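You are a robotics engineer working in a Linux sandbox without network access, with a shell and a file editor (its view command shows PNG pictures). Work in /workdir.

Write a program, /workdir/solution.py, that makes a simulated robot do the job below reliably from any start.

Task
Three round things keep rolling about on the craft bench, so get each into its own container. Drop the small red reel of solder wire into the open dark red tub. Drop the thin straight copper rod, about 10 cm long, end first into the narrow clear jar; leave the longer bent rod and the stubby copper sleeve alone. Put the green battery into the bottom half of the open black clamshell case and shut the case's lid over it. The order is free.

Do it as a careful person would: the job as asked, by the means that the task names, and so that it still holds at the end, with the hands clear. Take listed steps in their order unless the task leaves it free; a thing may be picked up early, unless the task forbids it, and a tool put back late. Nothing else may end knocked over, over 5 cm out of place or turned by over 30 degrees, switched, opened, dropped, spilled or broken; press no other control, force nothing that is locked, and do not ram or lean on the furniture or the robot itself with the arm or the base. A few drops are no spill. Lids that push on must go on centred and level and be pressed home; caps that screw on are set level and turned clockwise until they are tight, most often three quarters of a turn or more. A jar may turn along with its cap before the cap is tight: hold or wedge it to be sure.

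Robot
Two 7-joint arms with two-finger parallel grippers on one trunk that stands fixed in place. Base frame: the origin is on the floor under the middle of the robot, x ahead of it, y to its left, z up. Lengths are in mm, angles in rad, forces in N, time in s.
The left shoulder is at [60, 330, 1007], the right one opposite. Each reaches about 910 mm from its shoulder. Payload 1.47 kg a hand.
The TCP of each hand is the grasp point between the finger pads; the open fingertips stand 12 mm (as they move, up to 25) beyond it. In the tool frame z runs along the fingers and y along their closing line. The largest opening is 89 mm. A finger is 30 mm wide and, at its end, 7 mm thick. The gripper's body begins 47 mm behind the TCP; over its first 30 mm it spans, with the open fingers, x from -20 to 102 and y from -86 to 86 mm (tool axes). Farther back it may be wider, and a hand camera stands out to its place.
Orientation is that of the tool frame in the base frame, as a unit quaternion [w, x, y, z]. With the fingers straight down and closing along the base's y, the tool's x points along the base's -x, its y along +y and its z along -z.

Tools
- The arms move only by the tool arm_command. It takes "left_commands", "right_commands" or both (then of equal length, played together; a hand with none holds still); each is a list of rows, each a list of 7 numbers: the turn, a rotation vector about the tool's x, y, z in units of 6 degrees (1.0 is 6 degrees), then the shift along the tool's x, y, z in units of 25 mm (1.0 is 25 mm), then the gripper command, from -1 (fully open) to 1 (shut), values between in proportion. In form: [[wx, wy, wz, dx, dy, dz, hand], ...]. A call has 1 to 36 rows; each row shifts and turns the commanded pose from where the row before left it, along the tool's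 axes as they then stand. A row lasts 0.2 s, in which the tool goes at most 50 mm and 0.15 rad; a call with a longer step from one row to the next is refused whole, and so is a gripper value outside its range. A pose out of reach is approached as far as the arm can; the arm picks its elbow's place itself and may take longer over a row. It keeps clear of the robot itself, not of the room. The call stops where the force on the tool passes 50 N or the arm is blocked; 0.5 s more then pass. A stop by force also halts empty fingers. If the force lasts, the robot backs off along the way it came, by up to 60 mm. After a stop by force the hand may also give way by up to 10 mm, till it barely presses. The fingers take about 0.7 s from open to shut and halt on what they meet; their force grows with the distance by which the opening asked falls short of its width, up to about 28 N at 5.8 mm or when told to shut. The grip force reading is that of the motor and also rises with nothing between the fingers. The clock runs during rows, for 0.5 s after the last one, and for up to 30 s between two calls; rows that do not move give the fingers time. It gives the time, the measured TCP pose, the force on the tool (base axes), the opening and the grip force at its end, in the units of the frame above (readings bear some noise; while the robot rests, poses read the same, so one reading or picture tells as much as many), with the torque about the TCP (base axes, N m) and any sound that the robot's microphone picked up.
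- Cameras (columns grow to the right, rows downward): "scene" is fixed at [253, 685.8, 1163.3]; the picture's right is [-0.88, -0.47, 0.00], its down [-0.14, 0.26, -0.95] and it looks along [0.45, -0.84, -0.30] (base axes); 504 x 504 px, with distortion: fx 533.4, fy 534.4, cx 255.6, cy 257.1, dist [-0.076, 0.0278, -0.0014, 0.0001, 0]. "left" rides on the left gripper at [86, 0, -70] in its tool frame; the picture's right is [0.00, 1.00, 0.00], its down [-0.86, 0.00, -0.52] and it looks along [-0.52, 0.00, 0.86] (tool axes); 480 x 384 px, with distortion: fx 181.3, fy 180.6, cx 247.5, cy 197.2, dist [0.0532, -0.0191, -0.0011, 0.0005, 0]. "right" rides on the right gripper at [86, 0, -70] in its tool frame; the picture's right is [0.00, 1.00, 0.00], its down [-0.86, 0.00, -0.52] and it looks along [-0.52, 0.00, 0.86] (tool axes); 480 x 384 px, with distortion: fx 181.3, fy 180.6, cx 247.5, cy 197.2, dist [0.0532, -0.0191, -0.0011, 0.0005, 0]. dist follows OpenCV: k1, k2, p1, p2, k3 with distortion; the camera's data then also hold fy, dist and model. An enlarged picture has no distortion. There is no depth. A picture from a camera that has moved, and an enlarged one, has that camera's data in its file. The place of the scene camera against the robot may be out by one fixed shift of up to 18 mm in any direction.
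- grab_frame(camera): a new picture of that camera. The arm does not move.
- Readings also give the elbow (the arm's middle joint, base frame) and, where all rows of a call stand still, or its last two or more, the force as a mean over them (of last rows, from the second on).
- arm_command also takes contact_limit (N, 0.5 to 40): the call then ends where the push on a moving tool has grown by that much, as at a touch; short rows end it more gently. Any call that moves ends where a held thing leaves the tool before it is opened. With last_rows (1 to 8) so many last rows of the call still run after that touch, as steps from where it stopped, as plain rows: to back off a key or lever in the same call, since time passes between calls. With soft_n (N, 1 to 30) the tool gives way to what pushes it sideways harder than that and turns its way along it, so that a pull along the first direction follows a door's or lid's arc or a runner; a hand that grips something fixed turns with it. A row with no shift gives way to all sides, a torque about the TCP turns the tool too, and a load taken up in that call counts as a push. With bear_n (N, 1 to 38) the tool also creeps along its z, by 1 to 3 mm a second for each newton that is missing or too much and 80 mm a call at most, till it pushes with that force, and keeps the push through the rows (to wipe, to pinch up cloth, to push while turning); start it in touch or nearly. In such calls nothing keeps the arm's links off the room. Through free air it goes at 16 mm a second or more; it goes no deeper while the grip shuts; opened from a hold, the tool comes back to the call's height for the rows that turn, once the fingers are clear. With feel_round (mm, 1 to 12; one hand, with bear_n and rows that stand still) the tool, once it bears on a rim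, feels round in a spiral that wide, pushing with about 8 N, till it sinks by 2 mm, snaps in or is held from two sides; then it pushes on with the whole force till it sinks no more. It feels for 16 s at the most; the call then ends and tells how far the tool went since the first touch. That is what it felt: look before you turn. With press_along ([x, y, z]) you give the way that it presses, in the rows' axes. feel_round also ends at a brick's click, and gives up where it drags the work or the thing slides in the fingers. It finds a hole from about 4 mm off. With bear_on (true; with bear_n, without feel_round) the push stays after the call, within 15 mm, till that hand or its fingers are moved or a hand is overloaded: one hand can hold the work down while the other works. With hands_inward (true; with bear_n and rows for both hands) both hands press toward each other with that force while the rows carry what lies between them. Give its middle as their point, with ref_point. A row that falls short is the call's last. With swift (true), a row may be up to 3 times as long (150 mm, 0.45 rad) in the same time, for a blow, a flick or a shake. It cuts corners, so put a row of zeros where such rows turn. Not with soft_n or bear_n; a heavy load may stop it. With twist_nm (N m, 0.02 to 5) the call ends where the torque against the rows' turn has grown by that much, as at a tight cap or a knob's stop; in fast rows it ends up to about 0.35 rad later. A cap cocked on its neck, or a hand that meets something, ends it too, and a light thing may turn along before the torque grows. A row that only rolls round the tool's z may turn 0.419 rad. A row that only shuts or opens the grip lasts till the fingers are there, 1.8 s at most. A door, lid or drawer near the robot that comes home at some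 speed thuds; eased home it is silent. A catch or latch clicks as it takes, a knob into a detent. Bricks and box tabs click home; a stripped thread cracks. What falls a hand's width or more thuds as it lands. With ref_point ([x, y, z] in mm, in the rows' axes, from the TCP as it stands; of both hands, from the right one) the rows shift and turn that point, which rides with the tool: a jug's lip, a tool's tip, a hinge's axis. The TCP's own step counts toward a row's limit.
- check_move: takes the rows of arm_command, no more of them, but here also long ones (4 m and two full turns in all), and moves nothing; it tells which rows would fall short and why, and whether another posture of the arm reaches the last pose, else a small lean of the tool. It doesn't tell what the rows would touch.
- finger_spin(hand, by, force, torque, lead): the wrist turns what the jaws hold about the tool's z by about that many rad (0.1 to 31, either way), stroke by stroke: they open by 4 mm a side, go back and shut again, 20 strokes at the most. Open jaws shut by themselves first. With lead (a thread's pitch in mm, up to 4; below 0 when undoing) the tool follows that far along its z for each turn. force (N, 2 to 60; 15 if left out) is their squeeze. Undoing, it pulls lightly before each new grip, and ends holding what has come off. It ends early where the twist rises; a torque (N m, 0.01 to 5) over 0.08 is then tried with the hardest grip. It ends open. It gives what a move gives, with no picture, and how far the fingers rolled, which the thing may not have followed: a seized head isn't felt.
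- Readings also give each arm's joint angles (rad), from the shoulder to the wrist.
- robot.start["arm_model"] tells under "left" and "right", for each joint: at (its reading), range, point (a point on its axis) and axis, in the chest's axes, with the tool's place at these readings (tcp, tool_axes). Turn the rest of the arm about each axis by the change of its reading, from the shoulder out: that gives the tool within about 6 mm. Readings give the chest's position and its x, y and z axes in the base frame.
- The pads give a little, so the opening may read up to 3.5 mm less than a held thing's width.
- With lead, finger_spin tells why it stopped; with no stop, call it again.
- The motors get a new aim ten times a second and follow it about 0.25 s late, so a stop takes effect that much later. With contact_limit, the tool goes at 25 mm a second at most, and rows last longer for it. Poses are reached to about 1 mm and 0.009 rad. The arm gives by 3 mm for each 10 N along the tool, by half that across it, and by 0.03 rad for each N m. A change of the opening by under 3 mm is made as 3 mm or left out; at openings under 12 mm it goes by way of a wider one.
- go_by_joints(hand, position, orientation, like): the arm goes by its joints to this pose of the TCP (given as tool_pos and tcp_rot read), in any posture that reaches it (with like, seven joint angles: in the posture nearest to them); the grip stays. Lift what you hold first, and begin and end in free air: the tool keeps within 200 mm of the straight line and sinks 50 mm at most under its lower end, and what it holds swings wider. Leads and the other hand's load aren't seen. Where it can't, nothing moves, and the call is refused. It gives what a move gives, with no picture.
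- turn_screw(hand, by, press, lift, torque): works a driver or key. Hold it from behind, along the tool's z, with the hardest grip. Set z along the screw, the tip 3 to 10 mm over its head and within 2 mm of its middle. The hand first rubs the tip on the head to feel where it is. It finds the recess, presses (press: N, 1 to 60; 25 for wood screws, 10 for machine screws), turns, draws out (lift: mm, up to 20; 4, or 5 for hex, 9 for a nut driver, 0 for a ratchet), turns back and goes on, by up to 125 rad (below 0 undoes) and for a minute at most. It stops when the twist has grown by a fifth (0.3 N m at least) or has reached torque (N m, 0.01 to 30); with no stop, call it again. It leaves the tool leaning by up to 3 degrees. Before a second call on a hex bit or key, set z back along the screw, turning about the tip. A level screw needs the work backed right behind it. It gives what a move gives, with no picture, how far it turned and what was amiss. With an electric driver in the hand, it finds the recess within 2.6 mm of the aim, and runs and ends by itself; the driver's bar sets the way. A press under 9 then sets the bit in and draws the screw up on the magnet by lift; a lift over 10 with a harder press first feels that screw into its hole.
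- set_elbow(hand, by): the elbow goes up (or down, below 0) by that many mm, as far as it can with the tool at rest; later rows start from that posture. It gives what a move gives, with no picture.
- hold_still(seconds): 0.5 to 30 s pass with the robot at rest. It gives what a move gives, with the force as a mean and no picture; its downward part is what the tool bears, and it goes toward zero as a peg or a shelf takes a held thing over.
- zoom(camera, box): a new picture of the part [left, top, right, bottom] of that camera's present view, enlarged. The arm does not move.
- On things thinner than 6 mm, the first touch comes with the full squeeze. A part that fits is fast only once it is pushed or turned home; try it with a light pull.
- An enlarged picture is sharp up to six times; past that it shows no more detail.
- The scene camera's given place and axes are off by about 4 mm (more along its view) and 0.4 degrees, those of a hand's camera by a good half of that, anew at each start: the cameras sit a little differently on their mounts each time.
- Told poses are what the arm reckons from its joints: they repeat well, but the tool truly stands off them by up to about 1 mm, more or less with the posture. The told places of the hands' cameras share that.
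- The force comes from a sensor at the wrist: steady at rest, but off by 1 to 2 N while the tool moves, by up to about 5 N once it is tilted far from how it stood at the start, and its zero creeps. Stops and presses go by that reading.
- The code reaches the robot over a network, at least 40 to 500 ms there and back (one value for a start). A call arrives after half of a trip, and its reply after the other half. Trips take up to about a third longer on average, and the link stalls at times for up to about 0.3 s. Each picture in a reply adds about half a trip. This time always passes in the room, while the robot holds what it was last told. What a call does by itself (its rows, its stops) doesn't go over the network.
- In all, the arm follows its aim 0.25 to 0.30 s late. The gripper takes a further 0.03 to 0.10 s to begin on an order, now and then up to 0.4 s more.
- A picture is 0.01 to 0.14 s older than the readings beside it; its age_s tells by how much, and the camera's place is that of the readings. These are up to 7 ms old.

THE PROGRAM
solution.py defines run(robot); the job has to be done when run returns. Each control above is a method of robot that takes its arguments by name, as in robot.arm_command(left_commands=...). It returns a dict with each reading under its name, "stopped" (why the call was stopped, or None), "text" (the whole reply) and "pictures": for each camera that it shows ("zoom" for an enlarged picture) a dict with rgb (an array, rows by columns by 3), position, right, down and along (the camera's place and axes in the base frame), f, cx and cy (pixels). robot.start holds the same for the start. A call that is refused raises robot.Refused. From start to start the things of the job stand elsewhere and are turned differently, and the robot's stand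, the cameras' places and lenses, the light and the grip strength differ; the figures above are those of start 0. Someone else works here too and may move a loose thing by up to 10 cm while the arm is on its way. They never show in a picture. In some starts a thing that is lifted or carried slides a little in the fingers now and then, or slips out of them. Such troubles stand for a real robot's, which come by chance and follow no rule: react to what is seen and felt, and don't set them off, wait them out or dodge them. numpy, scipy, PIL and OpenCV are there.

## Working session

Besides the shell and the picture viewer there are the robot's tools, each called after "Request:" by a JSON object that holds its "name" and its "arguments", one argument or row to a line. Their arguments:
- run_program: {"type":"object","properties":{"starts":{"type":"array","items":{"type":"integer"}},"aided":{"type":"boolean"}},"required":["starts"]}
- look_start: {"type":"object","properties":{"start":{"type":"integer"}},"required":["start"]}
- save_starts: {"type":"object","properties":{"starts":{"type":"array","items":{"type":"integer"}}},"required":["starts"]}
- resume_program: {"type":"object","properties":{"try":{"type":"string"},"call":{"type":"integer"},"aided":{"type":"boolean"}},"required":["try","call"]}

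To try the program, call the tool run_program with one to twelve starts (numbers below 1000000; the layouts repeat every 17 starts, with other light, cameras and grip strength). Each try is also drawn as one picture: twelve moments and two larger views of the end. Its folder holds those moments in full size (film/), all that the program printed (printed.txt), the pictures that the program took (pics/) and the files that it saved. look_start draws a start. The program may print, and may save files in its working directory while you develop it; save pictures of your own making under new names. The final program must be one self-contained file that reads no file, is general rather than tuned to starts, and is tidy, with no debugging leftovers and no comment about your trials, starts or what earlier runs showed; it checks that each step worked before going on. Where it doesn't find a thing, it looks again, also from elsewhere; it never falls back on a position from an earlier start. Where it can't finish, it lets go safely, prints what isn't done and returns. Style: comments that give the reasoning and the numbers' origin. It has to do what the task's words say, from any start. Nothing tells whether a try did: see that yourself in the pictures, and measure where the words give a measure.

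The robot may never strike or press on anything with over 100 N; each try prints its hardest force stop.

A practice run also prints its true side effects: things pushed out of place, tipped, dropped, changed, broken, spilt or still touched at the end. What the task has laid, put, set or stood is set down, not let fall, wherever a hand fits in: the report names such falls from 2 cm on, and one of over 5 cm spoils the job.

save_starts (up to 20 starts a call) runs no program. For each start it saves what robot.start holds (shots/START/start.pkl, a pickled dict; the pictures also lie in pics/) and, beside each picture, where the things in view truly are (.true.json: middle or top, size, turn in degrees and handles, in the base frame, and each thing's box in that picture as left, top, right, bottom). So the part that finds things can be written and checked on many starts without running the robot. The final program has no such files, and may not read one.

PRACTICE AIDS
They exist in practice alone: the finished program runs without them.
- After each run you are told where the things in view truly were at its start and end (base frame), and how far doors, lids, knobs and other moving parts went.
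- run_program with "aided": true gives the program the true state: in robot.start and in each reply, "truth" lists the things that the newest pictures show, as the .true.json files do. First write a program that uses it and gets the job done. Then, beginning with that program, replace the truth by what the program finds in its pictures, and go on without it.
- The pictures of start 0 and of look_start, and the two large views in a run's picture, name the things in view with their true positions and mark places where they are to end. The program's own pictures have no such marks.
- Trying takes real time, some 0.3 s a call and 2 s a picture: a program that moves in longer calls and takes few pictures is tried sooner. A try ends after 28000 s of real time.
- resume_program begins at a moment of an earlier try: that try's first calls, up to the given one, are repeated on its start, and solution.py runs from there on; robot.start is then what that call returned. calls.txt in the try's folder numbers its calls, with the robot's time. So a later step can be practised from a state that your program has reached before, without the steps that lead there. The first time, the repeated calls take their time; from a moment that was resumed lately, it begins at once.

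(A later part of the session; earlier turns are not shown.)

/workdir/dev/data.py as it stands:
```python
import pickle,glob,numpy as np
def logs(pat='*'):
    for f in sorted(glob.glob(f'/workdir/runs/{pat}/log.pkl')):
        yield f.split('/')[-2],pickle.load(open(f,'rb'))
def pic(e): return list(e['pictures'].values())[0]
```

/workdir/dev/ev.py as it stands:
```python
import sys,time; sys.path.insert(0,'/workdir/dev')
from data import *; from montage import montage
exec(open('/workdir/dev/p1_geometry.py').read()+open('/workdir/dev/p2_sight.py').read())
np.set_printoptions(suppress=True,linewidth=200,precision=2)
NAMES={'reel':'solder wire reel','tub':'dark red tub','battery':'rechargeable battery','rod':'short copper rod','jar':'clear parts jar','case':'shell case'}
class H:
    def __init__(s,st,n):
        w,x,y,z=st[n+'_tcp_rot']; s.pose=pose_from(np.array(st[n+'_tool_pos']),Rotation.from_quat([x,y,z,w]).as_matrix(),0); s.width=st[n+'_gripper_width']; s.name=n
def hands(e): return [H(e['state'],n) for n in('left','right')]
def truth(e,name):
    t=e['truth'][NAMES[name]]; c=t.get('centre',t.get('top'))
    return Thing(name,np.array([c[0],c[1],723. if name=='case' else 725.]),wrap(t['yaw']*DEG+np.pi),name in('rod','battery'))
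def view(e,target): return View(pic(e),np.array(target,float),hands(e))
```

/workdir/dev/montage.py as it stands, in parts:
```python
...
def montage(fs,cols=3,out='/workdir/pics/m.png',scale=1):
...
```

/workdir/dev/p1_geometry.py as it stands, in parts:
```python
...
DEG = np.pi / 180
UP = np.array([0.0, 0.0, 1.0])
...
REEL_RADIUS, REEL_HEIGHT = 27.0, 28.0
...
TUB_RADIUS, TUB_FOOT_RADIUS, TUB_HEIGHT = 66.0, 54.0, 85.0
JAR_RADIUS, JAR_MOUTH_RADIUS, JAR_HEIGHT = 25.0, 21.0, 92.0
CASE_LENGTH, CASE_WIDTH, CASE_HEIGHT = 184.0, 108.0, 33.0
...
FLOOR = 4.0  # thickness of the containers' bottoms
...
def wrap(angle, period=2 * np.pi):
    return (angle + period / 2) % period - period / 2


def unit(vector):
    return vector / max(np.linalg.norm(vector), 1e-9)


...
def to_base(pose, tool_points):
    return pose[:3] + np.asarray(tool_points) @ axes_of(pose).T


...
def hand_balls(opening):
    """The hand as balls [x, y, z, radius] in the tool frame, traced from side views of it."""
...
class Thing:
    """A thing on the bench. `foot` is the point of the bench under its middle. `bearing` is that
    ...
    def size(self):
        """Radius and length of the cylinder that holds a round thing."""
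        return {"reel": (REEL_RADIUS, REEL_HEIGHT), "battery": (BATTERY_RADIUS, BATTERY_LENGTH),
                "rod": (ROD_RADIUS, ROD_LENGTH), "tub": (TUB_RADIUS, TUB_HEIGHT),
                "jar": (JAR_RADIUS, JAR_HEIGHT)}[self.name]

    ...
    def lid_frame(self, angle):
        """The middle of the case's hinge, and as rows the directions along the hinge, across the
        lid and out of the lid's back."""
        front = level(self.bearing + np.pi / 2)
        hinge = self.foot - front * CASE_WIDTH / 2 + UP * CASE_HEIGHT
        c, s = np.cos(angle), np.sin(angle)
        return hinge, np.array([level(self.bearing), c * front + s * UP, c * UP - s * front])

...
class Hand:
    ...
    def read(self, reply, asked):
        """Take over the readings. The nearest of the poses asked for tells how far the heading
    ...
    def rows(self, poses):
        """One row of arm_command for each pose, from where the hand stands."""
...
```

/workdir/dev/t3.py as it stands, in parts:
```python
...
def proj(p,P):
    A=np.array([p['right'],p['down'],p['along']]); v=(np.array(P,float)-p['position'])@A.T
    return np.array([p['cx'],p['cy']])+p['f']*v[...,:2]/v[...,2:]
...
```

```bash
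cd /workdir; cat > dev/p2_sight.py <<'E'


# ---------------------------------------------------------------------------------------------
# Seeing. A thing is found by moving a model of it about until its outline lies on edges and its
# body on its colour, in all the given pictures at once.
# ---------------------------------------------------------------------------------------------

def ramp(value, low, high):
    return np.clip((value - low) / (high - low), 0, 1)


def colour_match(name, rgb):
    """From 0 to 1, how well each pixel has the thing's colour. Ratios keep this independent of
    the light; the constants in them keep the grain of dark pixels from counting as colour."""
    r, g, b = np.moveaxis(rgb, -1, 0)
    redness = (r - g) / (r + g + 40)  # mat 0.04, bench 0.08, copper 0.19, reel 0.45
    not_orange = ramp(b / (g + 10), 0.3, 0.45)  # orange 0.2, copper and reel 0.6
    if name == "reel":
        return ramp(redness, 0.25, 0.38) * ramp(r, 60, 90) * not_orange
    if name == "rod":
        return ramp(redness, 0.07, 0.16) * ramp(redness, 0.4, 0.3) * ramp(r, 45, 75) * not_orange
    if name == "battery":
        return ramp((g - np.maximum(r, b)) / (r + g + 40), 0.01, 0.07)
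    if name == "tub":
        return ramp(redness, 0.08, 0.2) * ramp(r, 130, 90)
    if name == "case":
        return ramp(redness, 0.12, 0.07) * ramp(r, 90, 65)
    return np.ones_like(r)  # glass has the colour of whatever is behind it


def edge_directions(rgb, scale):
    """For each pixel (cos, sin) of twice the direction of its edge, near 0 where there is none.
    In the logarithm, black on dark brown and glass on grey stand out like any other edge."""
    blur = max(1.1, 0.5 * scale)
    smooth = cv2.GaussianBlur(np.log(rgb + 12), None, blur)
    across, down = np.gradient(smooth, axis=(1, 0))
    xx, yy, xy = ((a * b).sum(axis=-1) for a, b in ((across, across), (down, down), (across, down)))
    return np.dstack([yy - xx, -2 * xy]) / (xx + yy + (0.03 / blur) ** 2)[..., None]


def sample(image, pixels):
    """The image at a table of pixels; 0 outside of it."""
    return cv2.remap(image, pixels, None, cv2.INTER_LINEAR)


class View:
    """An enlarged, and therefore undistorted, picture of what lies round `target`."""

    def __init__(self, picture, target, hands):
        self.rgb = picture["rgb"].astype(np.float32)
        self.eye = np.float32(picture["position"])
        self.focal = picture["f"]
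        right, down, along = np.float32([picture["right"], picture["down"], picture["along"]])
        self.lens = np.stack([self.focal * right + picture["cx"] * along,
                              self.focal * down + picture["cy"] * along, along], axis=-1)
        self.scale = float(self.focal / max((target - self.eye) @ along, 60))  # pixels per mm
        self.edges = edge_directions(self.rgb, self.scale)
        self.clear = np.ones(self.rgb.shape[:2], np.float32)  # 0 where a hand is in the way
        for hand in hands:
            balls = hand_balls(hand.width)
            for middle, radius in zip(to_base(hand.pose, balls[:, :3]), balls[:, 3]):
                depth = (middle - self.eye) @ along
                if depth > 1.5 * radius:
                    cv2.circle(self.clear, self.pixels(middle).astype(int),
                               int(self.focal * radius / depth), 0, -1)

    def pixels(self, points):
        local = (np.float32(points) - self.eye) @ self.lens
        return local[..., :2] / np.maximum(local[..., 2:], 10)

    def layers(self, name, blur, covers):
        """Colour match, edge directions and visibility, blurred by `blur` mm. Each cover is a
        cloud of points round something that hides what is behind it."""
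        clear = self.clear.copy()
        for cover in covers:
            cv2.fillConvexPoly(clear, cv2.convexHull(self.pixels(cover).astype(np.int32)), 0)
        colour = cv2.GaussianBlur(colour_match(name, self.rgb), None, 0.6 * blur * self.scale)
        edges = cv2.GaussianBlur(self.edges, None, blur * self.scale)
        return np.dstack([colour, edges, np.ones_like(clear)]) * clear[..., None]


def ring(along, radius, start=-180, end=180, count=24):
    """Points (along the axis, across it, toward the eye) of a circle; 0 degrees is nearest."""
    angles = np.linspace(start, end, count) * DEG
    return np.stack([np.full(count, along), radius * np.sin(angles), radius * np.cos(angles)], axis=-1)


def case_outline(inset):
    """The case's rim, a rectangle with round corners, as (along, to the front, 0)."""
    angles = np.linspace(0, 2 * np.pi, 2000)
    outward = np.stack([np.cos(angles), np.sin(angles), 0 * angles], axis=-1)
    straight = np.array([CASE_LENGTH / 2, CASE_WIDTH / 2, 0]) - CASE_CORNER - CASE_LIP
    points = np.sign(outward) * straight + (CASE_CORNER - inset) * outward
    run = np.append(0, np.linalg.norm(np.diff(points, axis=0), axis=1).cumsum())
    return np.stack([np.interp(np.linspace(0, run[-1], 36), run, column) for column in points.T], axis=-1)

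CASE_CORNER, CASE_LIP = 40.0, 2.0


class Model:
    """What to expect round a thing's middle: curves that lie on edges, points inside that have
    its colour, and groups of points outside that have not. The case's coordinates are (along, to
    the front, up), those of a round thing (along its axis, across it, toward the eye)."""

    def __init__(self, thing):
        self.name = thing.name
        self.edge_share, self.curves, self.inside, self.outside = getattr(self, thing.name)(thing)

    @staticmethod
    def case(case):
        rim, floor = case_outline(0), case_outline(18)[::3]
        hinge, axes = Thing("case", -UP * CASE_HEIGHT).lid_frame(case.lid)
        lid, lining = (hinge + (part + [0, CASE_WIDTH / 2, 0]) @ axes for part in (rim, floor))
        return 0.75, [rim, lid], np.vstack([floor, lining]), []

    @staticmethod
    def jar(_):
        # The wall runs straight for three quarters of the height and then draws in to the neck.
        top = JAR_HEIGHT / 2
        walls = [np.linspace((2 - top, side, 0), (top / 2, side, 0), 12) for side in (-JAR_RADIUS, JAR_RADIUS)]
        return 1.0, [ring(top, JAR_MOUTH_RADIUS), ring(-top, JAR_RADIUS, -90, 90, 12), *walls], np.zeros((1, 3)), []

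    @staticmethod
    def tub(_):
        top = TUB_HEIGHT / 2
        curves = [ring(top, TUB_RADIUS, count=36), ring(-top, TUB_FOOT_RADIUS, -60, 60, 12)]
        return 0.5, curves, ring(top, TUB_RADIUS - 9), [ring(top, TUB_RADIUS + 9, 90, 270)]

    @staticmethod
    def reel(_):
        top = REEL_HEIGHT / 2
        flange = np.vstack([ring(top, REEL_RADIUS - 4), ring(top, REEL_RADIUS - 12)])
        return 0.3, [ring(top, REEL_RADIUS)], flange, [ring(top, REEL_RADIUS + 6, 90, 270)]

    @staticmethod
    def rod(thing, blank=0.0):
        # The points beyond the ends tell the rod from the longer bent one and the stubby sleeve.
        radius, half = thing.size[0], thing.size[1] / 2
        sides, beside = ([np.linspace((-half, side, 0), (half, side, 0), 12) for side in (-width, width)]
                         for width in (radius, radius + 5))
        beyond = [np.linspace((end * (half + 4), 0, 0), (end * (half + 10), 0, 0), 4) for end in (-1, 1)]
        return 0.3, sides, np.linspace((1 - half + blank, 0, 0), (half - 1, 0, 0), 24), beside + beyond

    def battery(self, battery):
        return self.rod(battery, blank=9.0)  # one end is white

    def score(self, views, layers, middles, axes):
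        """From 0 (nothing there) to about 1, for each of the given places and directions."""
        parts = [*self.curves, self.inside, *self.outside]
        probes, stops = np.float32(np.vstack(parts)), np.cumsum([len(part) for part in parts])
        middles, axes = np.float32(middles), np.float32(axes)
        evidence, seen = 0.0, 0.0
        for view, layer in zip(views, layers):
            across = np.cross(np.float32(UP) if self.name == "case" else view.eye - middles, axes)
            across /= np.linalg.norm(across, axis=-1, keepdims=True) + 1e-6
            frames = np.stack([axes, across, np.cross(axes, across)], axis=1)
            pixels = view.pixels(middles[:, None] + probes @ frames)
            values = sample(layer, pixels)
            for start, stop in zip([0, *stops], stops[:len(self.curves)]):
                run, rise = np.moveaxis(np.gradient(pixels[:, start:stop], axis=1), -1, 0)
                on_curve = values[:, start:stop]
                on_curve[..., 0] = ((on_curve[..., 1] * (run * run - rise * rise) + on_curve[..., 2] * 2 * run * rise)
                                    / (run * run + rise * rise + 1e-6))
            evidence, seen = evidence + values[..., 0], seen + values[..., 3]
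        # What no picture shows outside of the thing may well be more of it.
        doubt = 0.35 * np.maximum(1 - seen, 0) * (np.arange(stops[-1]) >= stops[len(self.curves)])
        means = [part.mean(axis=1) for part in np.split(evidence / np.maximum(seen, 1) + doubt, stops[:-1], axis=1)]
        self.means = means
        edges, (inside, *outside) = means[:len(self.curves)], means[len(self.curves):]
        outline = (np.mean(edges, axis=0) + np.min(edges, axis=0)) / 2  # no curve may be missing
        colour = inside - np.max([0 * inside, *outside], axis=0)
        return self.edge_share * outline + (1 - self.edge_share) * colour


def grid(*ranges):
    return np.stack(np.meshgrid(*ranges, indexing="ij"), axis=-1).reshape(-1, len(ranges))


def best_fit(model, views, covers, placing, guesses, steps):
    """(score, parameters) of the best fit. `placing` turns rows of parameters into middles and
    axes. The guesses, `steps` apart, are tried on blurred pictures, and the best few of them
    are then refined on sharper ones."""
    def scores(layers, trials):
        return np.concatenate([model.score(views, layers, *placing(trials[k:k + 1000]))
                               for k in range(0, len(trials), 1000)])

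    steps = np.array(steps, float)
    blurred, sharp = ([view.layers(model.name, blur, covers) for view in views] for blur in (0.6 * steps[0], 1.2))
    ranked = guesses[np.argsort(-scores(blurred, guesses))]
    fits = []
    while len(ranked) and len(fits) < 6:
        best = ranked[0]
        ranked = ranked[(np.abs(ranked - best) > 2.5 * steps).any(axis=1)]
        for layers, share in ((blurred, 0.4), (sharp, 0.25), (sharp, 0.08)):
            trials = best + grid(*[np.arange(-2, 3) * step * share if step else [0.0] for step in steps])
            results = scores(layers, trials)
            best = trials[np.argmax(results)]
        fits.append((results.max(), best))
    return sorted(fits, key=lambda fit: -fit[0])


def locate(thing, views, reach, covers=(), turn=np.pi):
    """Scores and places of a thing like this one that stands within `reach` of it."""
    height = thing.middle[2]
    upright = thing.name != "case" and not thing.lying

    def placing(rows):
        axes = np.stack([np.cos(rows[:, 2]), np.sin(rows[:, 2]), 0 * rows[:, 2]], axis=-1)
        return np.column_stack([rows[:, :2], np.full(len(rows), height)]), UP + 0 * axes if upright else axes

    step = {"rod": 3.0, "case": 9.0}.get(thing.name, 4.0)
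    twist = 0.0 if upright else {"rod": 5, "case": 9}.get(thing.name, 12) * DEG
    offsets = step * np.arange(-(reach // step), reach // step + 1)
    places = grid(offsets, offsets, [0.0]) + [*thing.foot[:2], height]
    # Only places that have the thing's colour are worth trying; the reel has a hole in the middle.
    colours = [view.layers(thing.name, 12.0 if thing.name in ("reel", "tub") else 2.0, covers)[..., 0].copy() for view in views]
    worth = np.max([sample(colour, view.pixels(places.reshape(len(offsets), -1, 3)))
                    for colour, view in zip(colours, views)], axis=0).ravel()
    places = places[(worth > (0.05 if thing.name == "tub" else 0.4)) | (np.linalg.norm(places[:, :2] - thing.foot[:2], axis=1) < 10)]
    bearings = [0.0] if upright else thing.bearing + np.arange(-turn, turn, twist)
    guesses = np.array([(x, y, bearing) for x, y, _ in places for bearing in bearings])
    return best_fit(Model(thing), views, covers, placing, guesses, (step, step, twist))


def bench_height(views, highest):
    """The height at which the two hands' pictures, laid flat, agree best."""
    details = []
    for view in views:
        grey = np.log(view.rgb.mean(axis=-1) + 12)
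        detail = cv2.GaussianBlur(grey, None, 2.0) - cv2.GaussianBlur(grey, None, 6.0)
        details.append(np.tanh(detail / 0.03) * view.clear)
    between_eyes = (views[0].eye + views[-1].eye) / 2
    ahead, aside = np.meshgrid(np.arange(-50, 450, 2.5), np.arange(-250, 250, 2.5))
    heights, agreement = np.arange(highest - 400, highest, 2.0), []
    for height in heights:
        points = np.dstack([between_eyes[0] + ahead, between_eyes[1] + aside, np.full_like(ahead, height)])
        flat = [sample(detail, view.pixels(points)) for detail, view in zip(details, views)]
        half = len(views) // 2
        agreement.append((sum(flat[:half]) * sum(flat[half:])).mean())
    return heights[np.argmax(ndimage.gaussian_filter1d(agreement, 1))]
E
cat > dev/t5.py <<'E'
exec(open('/workdir/dev/ev.py').read())
names=sys.argv[1].split(',')
for name,log in logs(sys.argv[2] if len(sys.argv)>2 else '*'):
    if name=='008_start1': continue
    views=[view(e,[700,0,725]) for e in log[1:5]]
    z=bench_height(views,950)
    for n in names:
        T=truth(log[4],n); t=time.time()
        fits=locate(Thing(n,np.array([700,0,z]),0,T.lying),views,500,turn=np.pi/2 if n=='rod' else np.pi)
        s,p=fits[0]; other=[(round(float(s2),2),*p2[:2].round().astype(int).tolist(),round(wrap(p2[2])/DEG)) for s2,p2 in fits if np.linalg.norm(p2[:2]-p[:2])>15 or (abs(wrap(p2[2]-p[2]))>0.5 and n=='case')][:1]
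        print(name[4:].ljust(8),n,z,round(float(s),2),p[:2]-T.foot[:2],round(wrap(p[2]-T.bearing)/DEG,1) if T.lying or n=='case' else '',other,round(time.time()-t,1))
E
python3 dev/t5.py reel,battery,rod,tub,jar,case  | sort -k2,2 -s | sed 's/np.float..//g'
```

```text
start1   battery 724.0 0.88 [1.64 0.  ] 1.9 [] 0.2
start2   battery 726.0 0.86 [ 4.4 -0.6] 1.0 [] 0.2
start3   battery 730.0 0.86 [ 0.4  -1.08] 1.0 [] 0.2
start4   battery 720.0 0.86 [4.04 4.4 ] 1.8 [] 0.2
start5   battery 722.0 0.86 [1.68 1.  ] 0.8 [] 0.2
start7   battery 724.0 0.86 [ 0.4  -3.64] 1.0 [] 0.2
start9   battery 718.0 0.85 [3.32 3.32] -0.0 [] 0.2
start1   case 724.0 0.77 [-1.54 -1.47] 0.0 [(0.55, 725, -194, 16)] 2.3
start2   case 726.0 0.83 [ 0.53 -0.35] -0.7 [(0.55, 728, -143, 20)] 3.1
start3   case 730.0 0.81 [-3.88  1.72] 0.0 [(0.56, 759, -130, 16)] 2.0
start4   case 720.0 0.83 [2.6 1. ] 0.0 [(0.59, 731, -140, 20)] 3.5
start5   case 722.0 0.79 [-0.37 -1.25] 0.0 [(0.54, 747, -136, -161)] 2.6
start7   case 724.0 0.83 [-4.6  -4.53] 0.0 [(0.55, 759, -186, 15)] 1.5
start9   case 718.0 0.7 [0.93 0.6 ] 0.7 [(0.53, 793, -182, -159)] 1.5
start1   jar 724.0 0.44 [ 0.68 -0.08]  [(0.27, 551, -268, 0)] 0.8
start2   jar 726.0 0.48 [ 3.32 -0.6 ]  [(0.28, 555, -39, 0)] 0.7
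start3   jar 730.0 0.5 [-2.4  -1.28]  [(0.27, 553, -45, 0)] 0.7
start4   jar 720.0 0.44 [4.6  4.32]  [(0.28, 555, -37, 0)] 0.8
start5   jar 722.0 0.47 [2.08 2.28]  [(0.25, 555, -39, 0)] 0.8
start7   jar 724.0 0.35 [-0.6 -3.4]  [(0.27, 553, -94, 0)] 0.8
start9   jar 718.0 0.37 [-319.28   68.84]  [(0.37, 531, 9, 0)] 0.7
start1   reel 724.0 0.96 [-1. -1.]  [(0.34, 947, 223, 0)] 0.2
start2   reel 726.0 0.95 [ 1.4 -0.6]  [] 0.2
start3   reel 730.0 0.94 [-1.92 -0.24]  [(0.24, 958, 403, 0)] 0.2
start4   reel 720.0 0.96 [2.04 2.  ]  [(0.28, 960, 415, 0)] 0.2
start5   reel 722.0 0.95 [-0.32 -0.28]  [(0.38, 962, 414, 0)] 0.2
start7   reel 724.0 0.97 [-2.28 -5.  ]  [] 0.2
start9   reel 718.0 0.94 [0.08 2.08]  [] 0.2
start1   rod 724.0 0.92 [ 0.2  -0.76] -0.0 [(0.58, 665, -36, -5)] 1.2
start2   rod 726.0 0.92 [ 2.93 -0.51] 0.4 [(0.57, 705, 15, -5)] 0.7
start3   rod 730.0 0.91 [-1.   -0.51] 0.4 [(0.58, 785, 345, 5)] 1.2
start4   rod 720.0 0.9 [4.04 3.48] 0.4 [(0.57, 662, 18, -5)] 0.7
start5   rod 722.0 0.92 [1.04 0.96] 1.2 [(0.67, 785, 353, 5)] 1.3
start7   rod 724.0 0.87 [ 0.68 -4.48] -0.0 [(0.54, 745, 378, 85)] 9.0
start9   rod 718.0 0.9 [2.28 2.48] -0.0 [(0.63, 567, 472, -85)] 6.7
start1   tub 724.0 0.86 [-0.6  0. ]  [] 0.5
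start2   tub 726.0 0.83 [ 1.   -0.08]  [] 0.5
start3   tub 730.0 0.81 [-5.   -1.32]  [] 0.5
start4   tub 720.0 0.86 [1.92 5.08]  [(0.4, 758, 152, 0)] 0.4
start5   tub 722.0 0.88 [-0.6   2.68]  [] 0.5
start7   tub 724.0 0.8 [-1.4  -3.68]  [] 0.6
start9   tub 718.0 0.86 [-1.08  4.  ]  [] 0.6
start16  battery 724.0 0.86 [3.68 1.32] 1.8 [] 0.2
start12  battery 732.0 0.86 [-0.28 -0.92] 1.0 [] 0.2
start13  battery 726.0 0.87 [ 1.   -0.76] 2.8 [] 0.2
start14  battery 726.0 0.85 [3.08 2.08] 2.0 [] 0.2
start16  case 724.0 0.71 [-0.33  0.72] -1.3 [(0.54, 776, -41, 16)] 2.1
start12  case 732.0 0.77 [-6.04  0.68] -0.6 [(0.55, 759, -80, 16)] 2.7
start13  case 726.0 0.78 [-2.44 -0.72] -1.3 [(0.55, 759, -32, 16)] 3.7
start14  case 726.0 0.7 [-4.65  1.22] 0.2 [(0.56, 776, -89, 17)] 1.8
start16  jar 724.0 0.39 [-317.64  -59.08]  [(0.37, 530, 1, 0)] 0.7
start12  jar 732.0 0.39 [-4.64 -0.72]  [(0.28, 552, -233, 0)] 0.7
start13  jar 726.0 0.4 [-0.32 -2.08]  [(0.28, 552, 54, 0)] 0.7
start14  jar 726.0 0.42 [-318.64  -39.  ]  [(0.39, 530, 72, 0)] 0.8
start16  reel 724.0 0.96 [-0.28 -0.92]  [] 0.2
start12  reel 732.0 0.95 [-2.6 -1. ]  [(0.36, 940, 319, 0)] 0.2
start13  reel 726.0 0.95 [-1.32 -2.08]  [(0.32, 943, 373, 0)] 0.2
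start14  reel 726.0 0.96 [-0.6   1.08]  [] 0.2
start16  rod 724.0 0.92 [ 1.44 -0.31] -0.0 [(0.69, 571, 487, 85)] 6.4
start12  rod 732.0 0.91 [-1.96 -1.04] -0.0 [(0.56, 844, 396, 5)] 1.2
start13  rod 726.0 0.92 [-0.49 -1.75] -0.0 [(0.64, 781, 447, 4)] 0.9
start14  rod 726.0 0.92 [0.93 1.  ] -0.0 [(0.68, 571, 472, -85)] 6.2
start16  tub 724.0 0.86 [-2.28  0.4 ]  [] 0.6
start12  tub 732.0 0.82 [-4.08 -3.08]  [(0.34, 749, 188, 0)] 0.6
start13  tub 726.0 0.81 [-5.92 -5.52]  [] 0.5
start14  tub 726.0 0.87 [-2.6  -0.32]  [] 0.6
```

```bash
cd /workdir; cat >> dev/ev.py <<'E'
def overlay(v,model,middle,axis,gamma=0.8):
    im=(255*(v.rgb/255)**gamma).astype(np.uint8)
    across=unit(np.cross(UP if model.name=='case' else v.eye-middle,axis)); F=np.stack([axis,across,np.cross(axis,across)])
    for parts,c in ((model.curves,(0,255,255)),([model.inside],(255,255,0)),(model.outside,(255,0,255))):
        for part in parts:
            for u in v.pixels(middle+part@F): cv2.circle(im,tuple(int(x) for x in np.clip(u*16,-1e5,1e5).round()),12,c,-1,cv2.LINE_AA,4)
    return im
E
cat > dev/t6.py <<'E'
exec(open('/workdir/dev/ev.py').read())
ims=[]
for name,log in logs('009_start14'):
    views=[view(e,[700,0,725]) for e in log[1:5]]
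    T=truth(log[4],'jar'); M=Model(T)
    for P in (T.middle,np.array([531,31,771.])):
        for v in views[1:3]:
            ims.append(overlay(v,M,P,UP)); print(M.score([v],[v.layers('jar',1.2,())],P[None],UP[None]),np.ravel(M.means))
    for v in views[1:3]:
        L=v.layers('jar',1.2,()); ims.append(np.dstack([128+127*L[...,1],128+127*L[...,2],128+0*L[...,2]]).astype(np.uint8))
montage(ims,2)
E
python3 dev/t6.py
```

```text
[0.38] [0.22 0.56 0.82 0.6  1.  ]
[0.31] [0.16 0.58 0.58 0.56 1.  ]
[0.13] [0.07 0.11 0.   0.87 1.  ]
[0.16] [0.2  0.14 0.92 0.   1.  ]
```

View /workdir/pics/m.png

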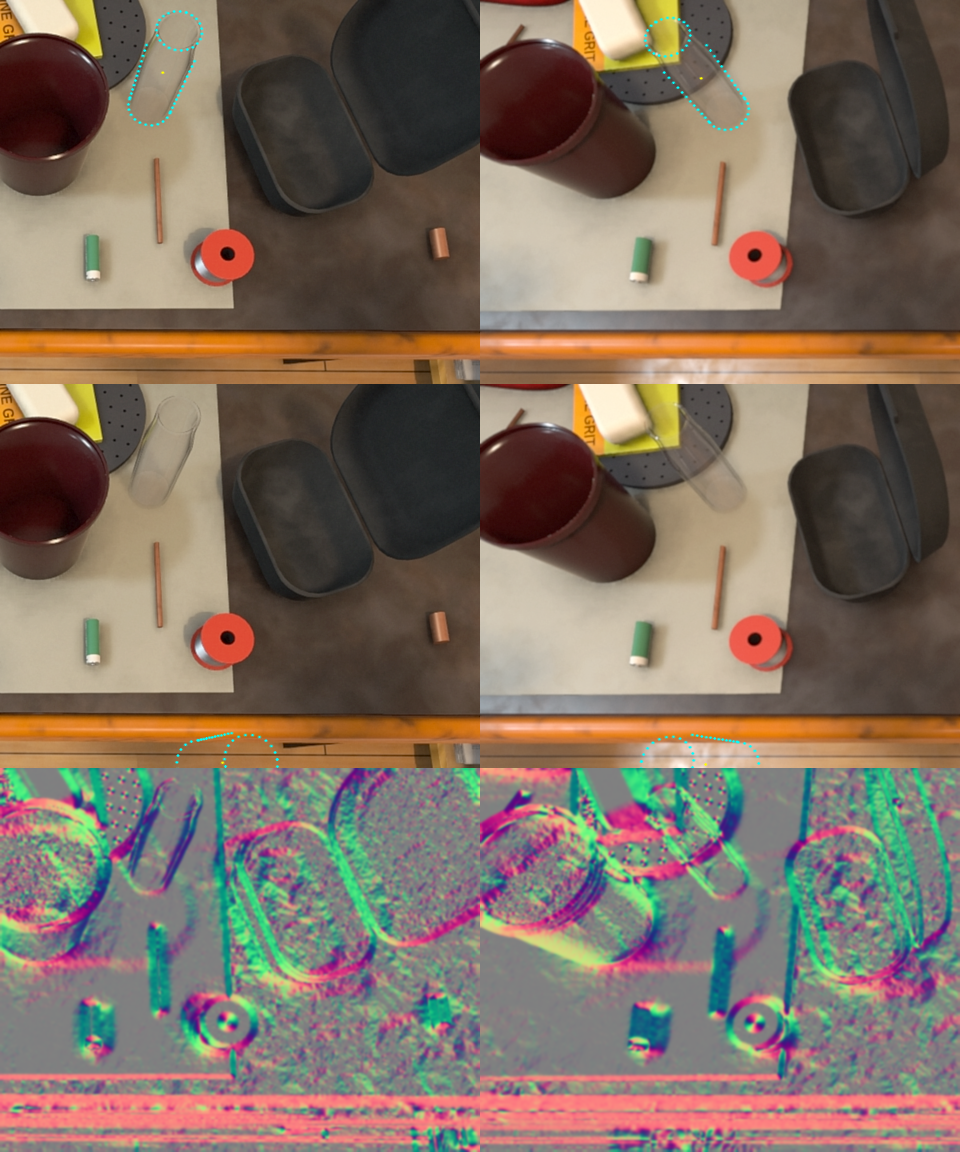

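```bash
cd /workdir; cat > dev/t7.py <<'E'
exec(open('/workdir/dev/ev.py').read())
L=[(n,l) for n,l in logs('*') if n!='008_start1']
def mk(eps,k,wide,b0,bs):
    def edge_directions(rgb, scale):
        blur = max(b0, bs * scale)
        smooth = cv2.GaussianBlur(np.log(rgb + 12), None, blur)
        across, down = np.gradient(smooth, axis=(1, 0))
        xx, yy, xy = ((a * b).sum(axis=-1) for a, b in ((across, across), (down, down), (across, down)))
        s=xx+yy
        return np.dstack([yy - xx, -2 * xy]) / ((1-k)*s + k*cv2.GaussianBlur(s,None,wide*blur) + (eps / blur) ** 2)[..., None]
    return edge_directions
for par in [(0.03,0,2,1.1,.5),(0.012,0,2,1.1,.5),(0.012,.5,2,1.1,.5),(0.012,.5,2,.8,.3),(0.02,.5,2,.8,.3),(0.012,.5,3,1.4,.5),(0.006,.5,2,1.1,.3)]:
    edge_directions=mk(*par); R=[]
    for name,log in L:
        views=[view(e,[700,0,725]) for e in log[1:5]]; T=truth(log[4],'jar')
        fits=locate(Thing('jar',np.array([700,0,725.])),views,500)
        tr=locate(T,views,8)[0][0]; fa=max([s for s,p in fits if np.linalg.norm(p[:2]-T.foot[:2])>20 and p[0]>535],default=0)
        cl=[view(e,T.middle) for e in log[5:7]]
        c=locate(T,cl,40); cf=max([s for s,p in c if np.linalg.norm(p[:2]-T.foot[:2])>12],default=0)
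        R.append([tr,fa,tr-fa,c[0][0],cf,c[0][0]-cf,*[locate(T,[v],8)[0][0] for v in cl]])
    R=np.array(R); print(par,'mean',R.mean(0),'min',R.min(0)[[0,2,3,5,6,7]])
E
python3 dev/t7.py
```

```text
(0.03, 0, 2, 1.1, 0.5) mean [0.38 0.2  0.18 0.32 0.15 0.17 0.39 0.38] min [0.28 0.07 0.27 0.12 0.36 0.3 ]
(0.012, 0, 2, 1.1, 0.5) mean [0.44 0.28 0.16 0.4  0.18 0.23 0.52 0.47] min [0.33 0.03 0.35 0.17 0.43 0.39]
(0.012, 0.5, 2, 1.1, 0.5) mean [0.47 0.28 0.19 0.39 0.16 0.23 0.52 0.45] min [0.37 0.06 0.33 0.16 0.41 0.38]
(0.012, 0.5, 2, 0.8, 0.3) mean [0.44 0.2  0.24 0.34 0.15 0.19 0.43 0.4 ] min [0.36 0.1  0.29 0.14 0.34 0.35]
(0.02, 0.5, 2, 0.8, 0.3) mean [0.41 0.18 0.23 0.32 0.14 0.18 0.38 0.38] min [0.34 0.12 0.28 0.12 0.33 0.33]
(0.012, 0.5, 3, 1.4, 0.5) mean [0.49 0.31 0.18 0.43 0.17 0.27 0.58 0.5 ] min [0.41 0.05 0.36 0.2  0.48 0.4 ]
(0.006, 0.5, 2, 1.1, 0.3) mean [0.49 0.3  0.19 0.4  0.17 0.23 0.54 0.47] min [0.38 0.03 0.34 0.16 0.42 0.4 ]
```

```bash
cd /workdir; cat > dev/t8.py <<'E'
exec(open('/workdir/dev/ev.py').read())
from scipy.optimize import minimize
L=[(n,l) for n,l in logs('*') if n!='008_start1']
def edge_directions(rgb, scale,eps=.012,k=.5,wide=2.5,b0=1.0,bs=.45):
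    blur = max(b0, bs * scale)
    smooth = cv2.GaussianBlur(np.log(rgb + 12), None, blur)
    across, down = np.gradient(smooth, axis=(1, 0))
    xx, yy, xy = ((a * b).sum(axis=-1) for a, b in ((across, across), (down, down), (across, down)))
    s=xx+yy
    return np.dstack([yy - xx, -2 * xy]) / ((1-k)*s + k*cv2.GaussianBlur(s,None,wide*blur) + (eps / blur) ** 2)[..., None]
V=[];ims=[]
for name,log in L:
    T=truth(log[4],'jar')
    for e in log[5:7]:
        v=view(e,T.middle); s,p=locate(T,[v],8)[0]; P=np.array([*p[:2],771.]); V.append((v,v.layers('jar',0.6,()),P))
        if len(ims)<6: ims.append(overlay(v,Model(T),P,UP))
montage(ims,3)
M=Model(T)
def sc(curve):
    M.curves=[curve]; return np.mean([M.score([v],[l],P[None],UP[None])[0] for v,l,P in V])
print('mouth (rows z, cols r)')
for z in range(38,51,2): print(z,np.array([sc(ring(z,r,count=36)) for r in np.arange(17,25.1,1)]))
print('foot')
for z in range(-50,-38,2): print(z,np.array([sc(ring(z,r,-90,90)) for r in np.arange(20,28.1,1)]))
print('footfar')
for z in range(-48,-38,2): print(z,np.array([sc(ring(z,r,90,270)) for r in np.arange(20,28.1,1)]))
print('wall')
for z in range(-44,46,10): print(z,np.array([np.mean([sc(np.linspace((z,s*r,0),(z+10,s*r,0),6)) for s in(-1,1)]) for r in np.arange(19,28.1,1)]))
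E
python3 dev/t8.py
```

```text
mouth (rows z, cols r)
38 [ 0.09  0.09  0.09  0.09  0.1   0.07  0.02 -0.01 -0.01]
40 [0.14 0.12 0.09 0.11 0.13 0.1  0.07 0.08 0.07]
42 [0.21 0.19 0.15 0.15 0.18 0.19 0.15 0.11 0.1 ]
44 [ 0.32  0.25  0.3   0.31  0.29  0.28  0.21  0.1  -0.02]
46 [ 0.35  0.51  0.37  0.43  0.55  0.27 -0.01 -0.08 -0.09]
48 [ 0.22  0.36  0.52  0.47  0.29  0.15  0.07 -0.02 -0.07]
50 [0.27 0.21 0.13 0.12 0.19 0.2  0.12 0.04 0.01]
foot
-50 [0.36 0.41 0.49 0.51 0.46 0.29 0.12 0.05 0.04]
-48 [0.39 0.36 0.37 0.5  0.67 0.54 0.25 0.09 0.04]
-46 [0.41 0.4  0.37 0.32 0.52 0.75 0.54 0.23 0.09]
-44 [0.35 0.41 0.43 0.32 0.33 0.55 0.67 0.5  0.25]
-42 [0.28 0.31 0.41 0.37 0.31 0.43 0.5  0.5  0.45]
-40 [0.26 0.28 0.31 0.32 0.32 0.39 0.42 0.39 0.39]
footfar
-48 [0.17 0.18 0.21 0.23 0.27 0.35 0.39 0.28 0.12]
-46 [0.18 0.22 0.28 0.37 0.44 0.39 0.25 0.13 0.06]
-44 [0.2  0.3  0.53 0.53 0.28 0.19 0.18 0.11 0.05]
-42 [0.37 0.6  0.5  0.24 0.14 0.17 0.18 0.1  0.04]
-40 [0.5  0.41 0.26 0.17 0.13 0.18 0.17 0.09 0.03]
wall
-44 [0.6  0.86 0.82 0.75 0.47 0.49 0.85 0.56 0.14 0.04]
-34 [0.74 0.9  0.78 0.7  0.45 0.65 0.99 0.51 0.09 0.02]
-24 [0.73 0.9  0.83 0.72 0.48 0.65 0.98 0.49 0.08 0.05]
-14 [ 0.48  0.64  0.74  0.62  0.41  0.59  0.84  0.35 -0.01 -0.03]
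-4 [ 0.46  0.6   0.75  0.62  0.47  0.65  0.8   0.33 -0.03 -0.07]
6 [ 0.57  0.72  0.76  0.6   0.53  0.66  0.81  0.37  0.06 -0.01]
16 [ 0.72  0.74  0.67  0.59  0.59  0.64  0.51  0.18  0.03 -0.  ]
26 [ 0.6   0.6   0.61  0.5   0.34  0.14  0.03  0.02  0.01 -0.  ]
36 [ 0.43  0.6   0.73  0.29 -0.02 -0.06 -0.05 -0.05 -0.04 -0.03]
```

View /workdir/pics/m.png

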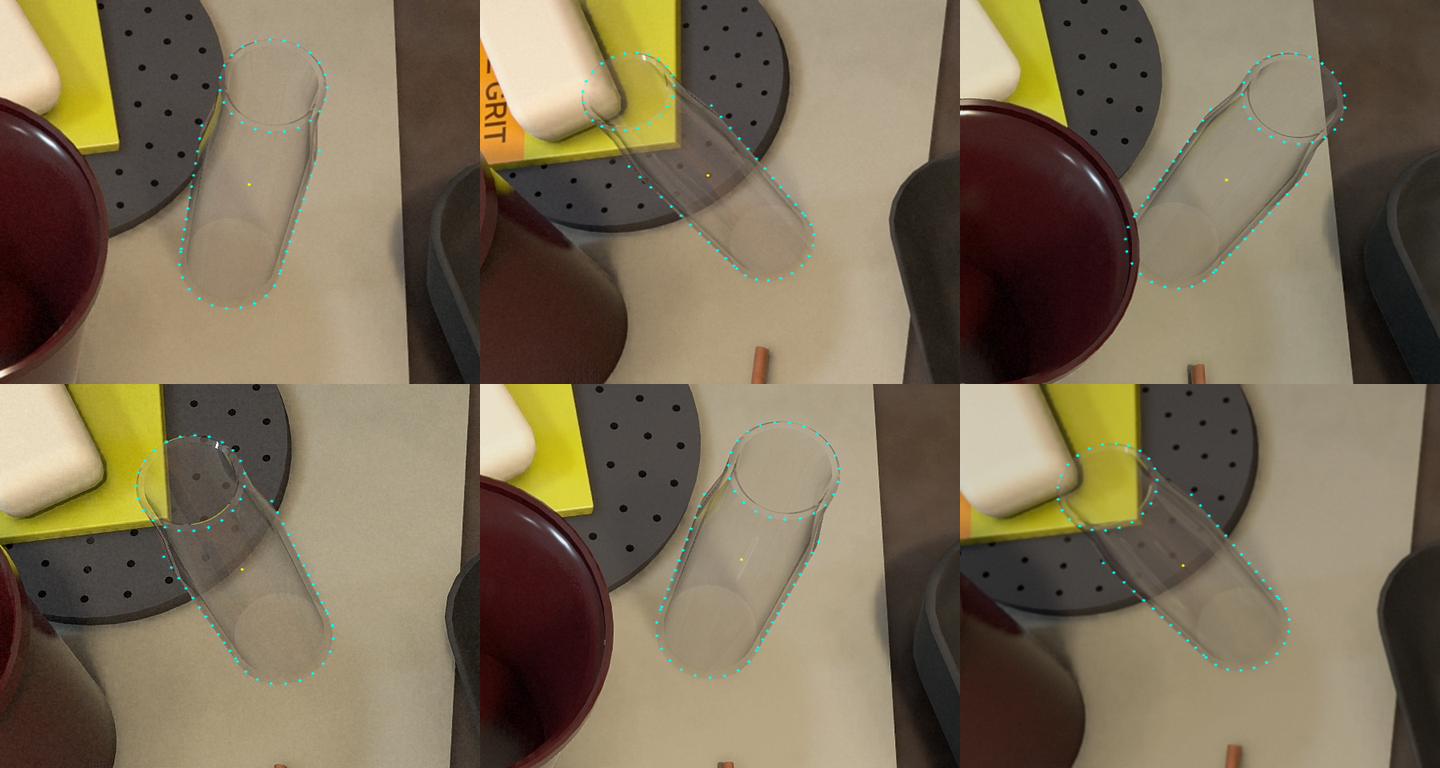

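```bash
cd /workdir; python3 - <<'E'
s=open('dev/p2_sight.py').read()
a=s.index('def edge_directions'); b=s.index('def sample')
s=s[:a]+'''def edge_directions(rgb, scale):
    """For each pixel (cos, sin) of twice the direction of its edge, near 0 where there is none.
    Taken in the logarithm and divided by the contrast round about, black on dark brown and glass
    on grey stand out like any other edge."""
    blur = max(0.9, 0.4 * scale)
    across, down = np.gradient(cv2.GaussianBlur(np.log(rgb + 12), None, blur), axis=(1, 0))
    xx, yy, xy = ((a * b).sum(axis=-1) for a, b in ((across, across), (down, down), (across, down)))
    contrast = (xx + yy + cv2.GaussianBlur(xx + yy, None, 2.5 * blur)) / 2
    return np.dstack([yy - xx, -2 * xy]) / (contrast + (0.013 / blur) ** 2)[..., None]


'''+s[b:]
a=s.index('    @staticmethod\n    def jar'); b=s.index('    @staticmethod\n    def tub')
s=s[:a]+'''    @staticmethod
    def jar(_):
        # The curves run in the middle of the 3 mm glass. The wall is straight for two thirds of
        # the height and then draws in to the neck.
        top, heights = JAR_HEIGHT / 2, np.linspace(-0.48, 0.45, 14) * JAR_HEIGHT
        radii = np.interp(heights, [0.2 * JAR_HEIGHT, 0.38 * JAR_HEIGHT], [JAR_RADIUS, JAR_MOUTH_RADIUS]) - 1.5
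        walls = [np.column_stack([heights, side * radii, 0 * radii]) for side in (-1, 1)]
        rings = [ring(top, JAR_MOUTH_RADIUS - 1.5), ring(-top, JAR_RADIUS - 0.5, -90, 90, 12),
                 ring(FLOOR - top, JAR_RADIUS - 4, 90, 270, 12)]
        return 1.0, rings + walls, np.zeros((1, 3)), []

'''+s[b:]
open('dev/p2_sight.py','w').write(s)
E
cat > dev/t7.py <<'E'
exec(open('/workdir/dev/ev.py').read())
L=[(n,l) for n,l in logs('*') if n!='008_start1']
for n in sys.argv[1].split(','):
    R=[]
    for name,log in L:
        views=[view(e,[700,0,725]) for e in log[1:5]]; T=truth(log[4],n)
        z={'009_start12':732,'009_start9':718,'009_start3':730,'009_start4':720}.get(name,725)
        fits=locate(Thing(n,np.array([700,0,z]),0,T.lying),views,500,turn=np.pi/2 if n=='rod' else np.pi)
        good=lambda p:np.linalg.norm(p[:2]-T.foot[:2])<12 and (n!='case' or abs(wrap(p[2]-T.bearing))<.2)
        tr=max([s for s,p in fits if good(p)],default=0); fa=max([(s,*p[:2]) for s,p in fits if not good(p) and (n=='case' or np.linalg.norm(p[:2]-T.foot[:2])>30)],default=(0,0,0))
        r=[tr,fa[0],tr-fa[0]]
        if n in('jar','tub','case'):
            cl=[view(e,T.middle) for e in log if e['tag'] and e['tag'][0]=='close_'+n]
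            c=locate(T,cl,40); r+=[c[0][0],*[locate(T,[v],20)[0][0] for v in cl]]
        R.append(r)
        if n=='jar': print(name,np.array(r),np.round(fa[1:]))
    R=np.array(R); print(n,'mean',R.mean(0),'min',R.min(0),'max',R.max(0))
E
python3 dev/t7.py jar,tub,case,reel,battery,rod
```

```text
008_start16 [0.35 0.33 0.02 0.39 0.44 0.36] [532.  50.]
009_start1 [0.5  0.19 0.31 0.4  0.46 0.42] [ 551. -267.]
009_start12 [0.51 0.19 0.32 0.33 0.48 0.45] [ 890. -135.]
009_start13 [0.5  0.25 0.25 0.44 0.5  0.38] [ 551. -100.]
009_start14 [0.44 0.36 0.09 0.46 0.47 0.45] [532.  35.]
009_start2 [0.51 0.23 0.28 0.43 0.44 0.47] [ 557. -398.]
009_start3 [0.56 0.2  0.36 0.37 0.48 0.47] [ 551. -112.]
009_start4 [0.42 0.26 0.16 0.34 0.43 0.46] [551. -90.]
009_start5 [0.41 0.21 0.2  0.36 0.46 0.43] [739. 260.]
009_start7 [0.43 0.2  0.23 0.33 0.41 0.45] [ 552. -448.]
009_start9 [0.39 0.32 0.07 0.34 0.46 0.49] [536.  37.]
jar mean [0.46 0.25 0.21 0.38 0.46 0.44] min [0.35 0.19 0.02 0.33 0.41 0.36] max [0.56 0.36 0.36 0.46 0.5  0.49]
tub mean [0.82 0.   0.82 0.74 0.74 0.7 ] min [0.75 0.   0.75 0.68 0.68 0.33] max [0.9  0.   0.9  0.79 0.82 0.86]
case mean [0.77 0.58 0.2  0.71 0.68 0.73] min [0.7  0.52 0.12 0.64 0.62 0.68] max [0.87 0.66 0.25 0.81 0.8  0.78]
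reel mean [0.95 0.14 0.81] min [0.89 0.   0.53] max [0.98 0.36 0.98]
battery mean [0.85 0.   0.85] min [0.82 0.   0.82] max [0.88 0.   0.88]
rod mean [0.9  0.38 0.52] min [0.83 0.   0.18] max [0.95 0.66 0.93]
```

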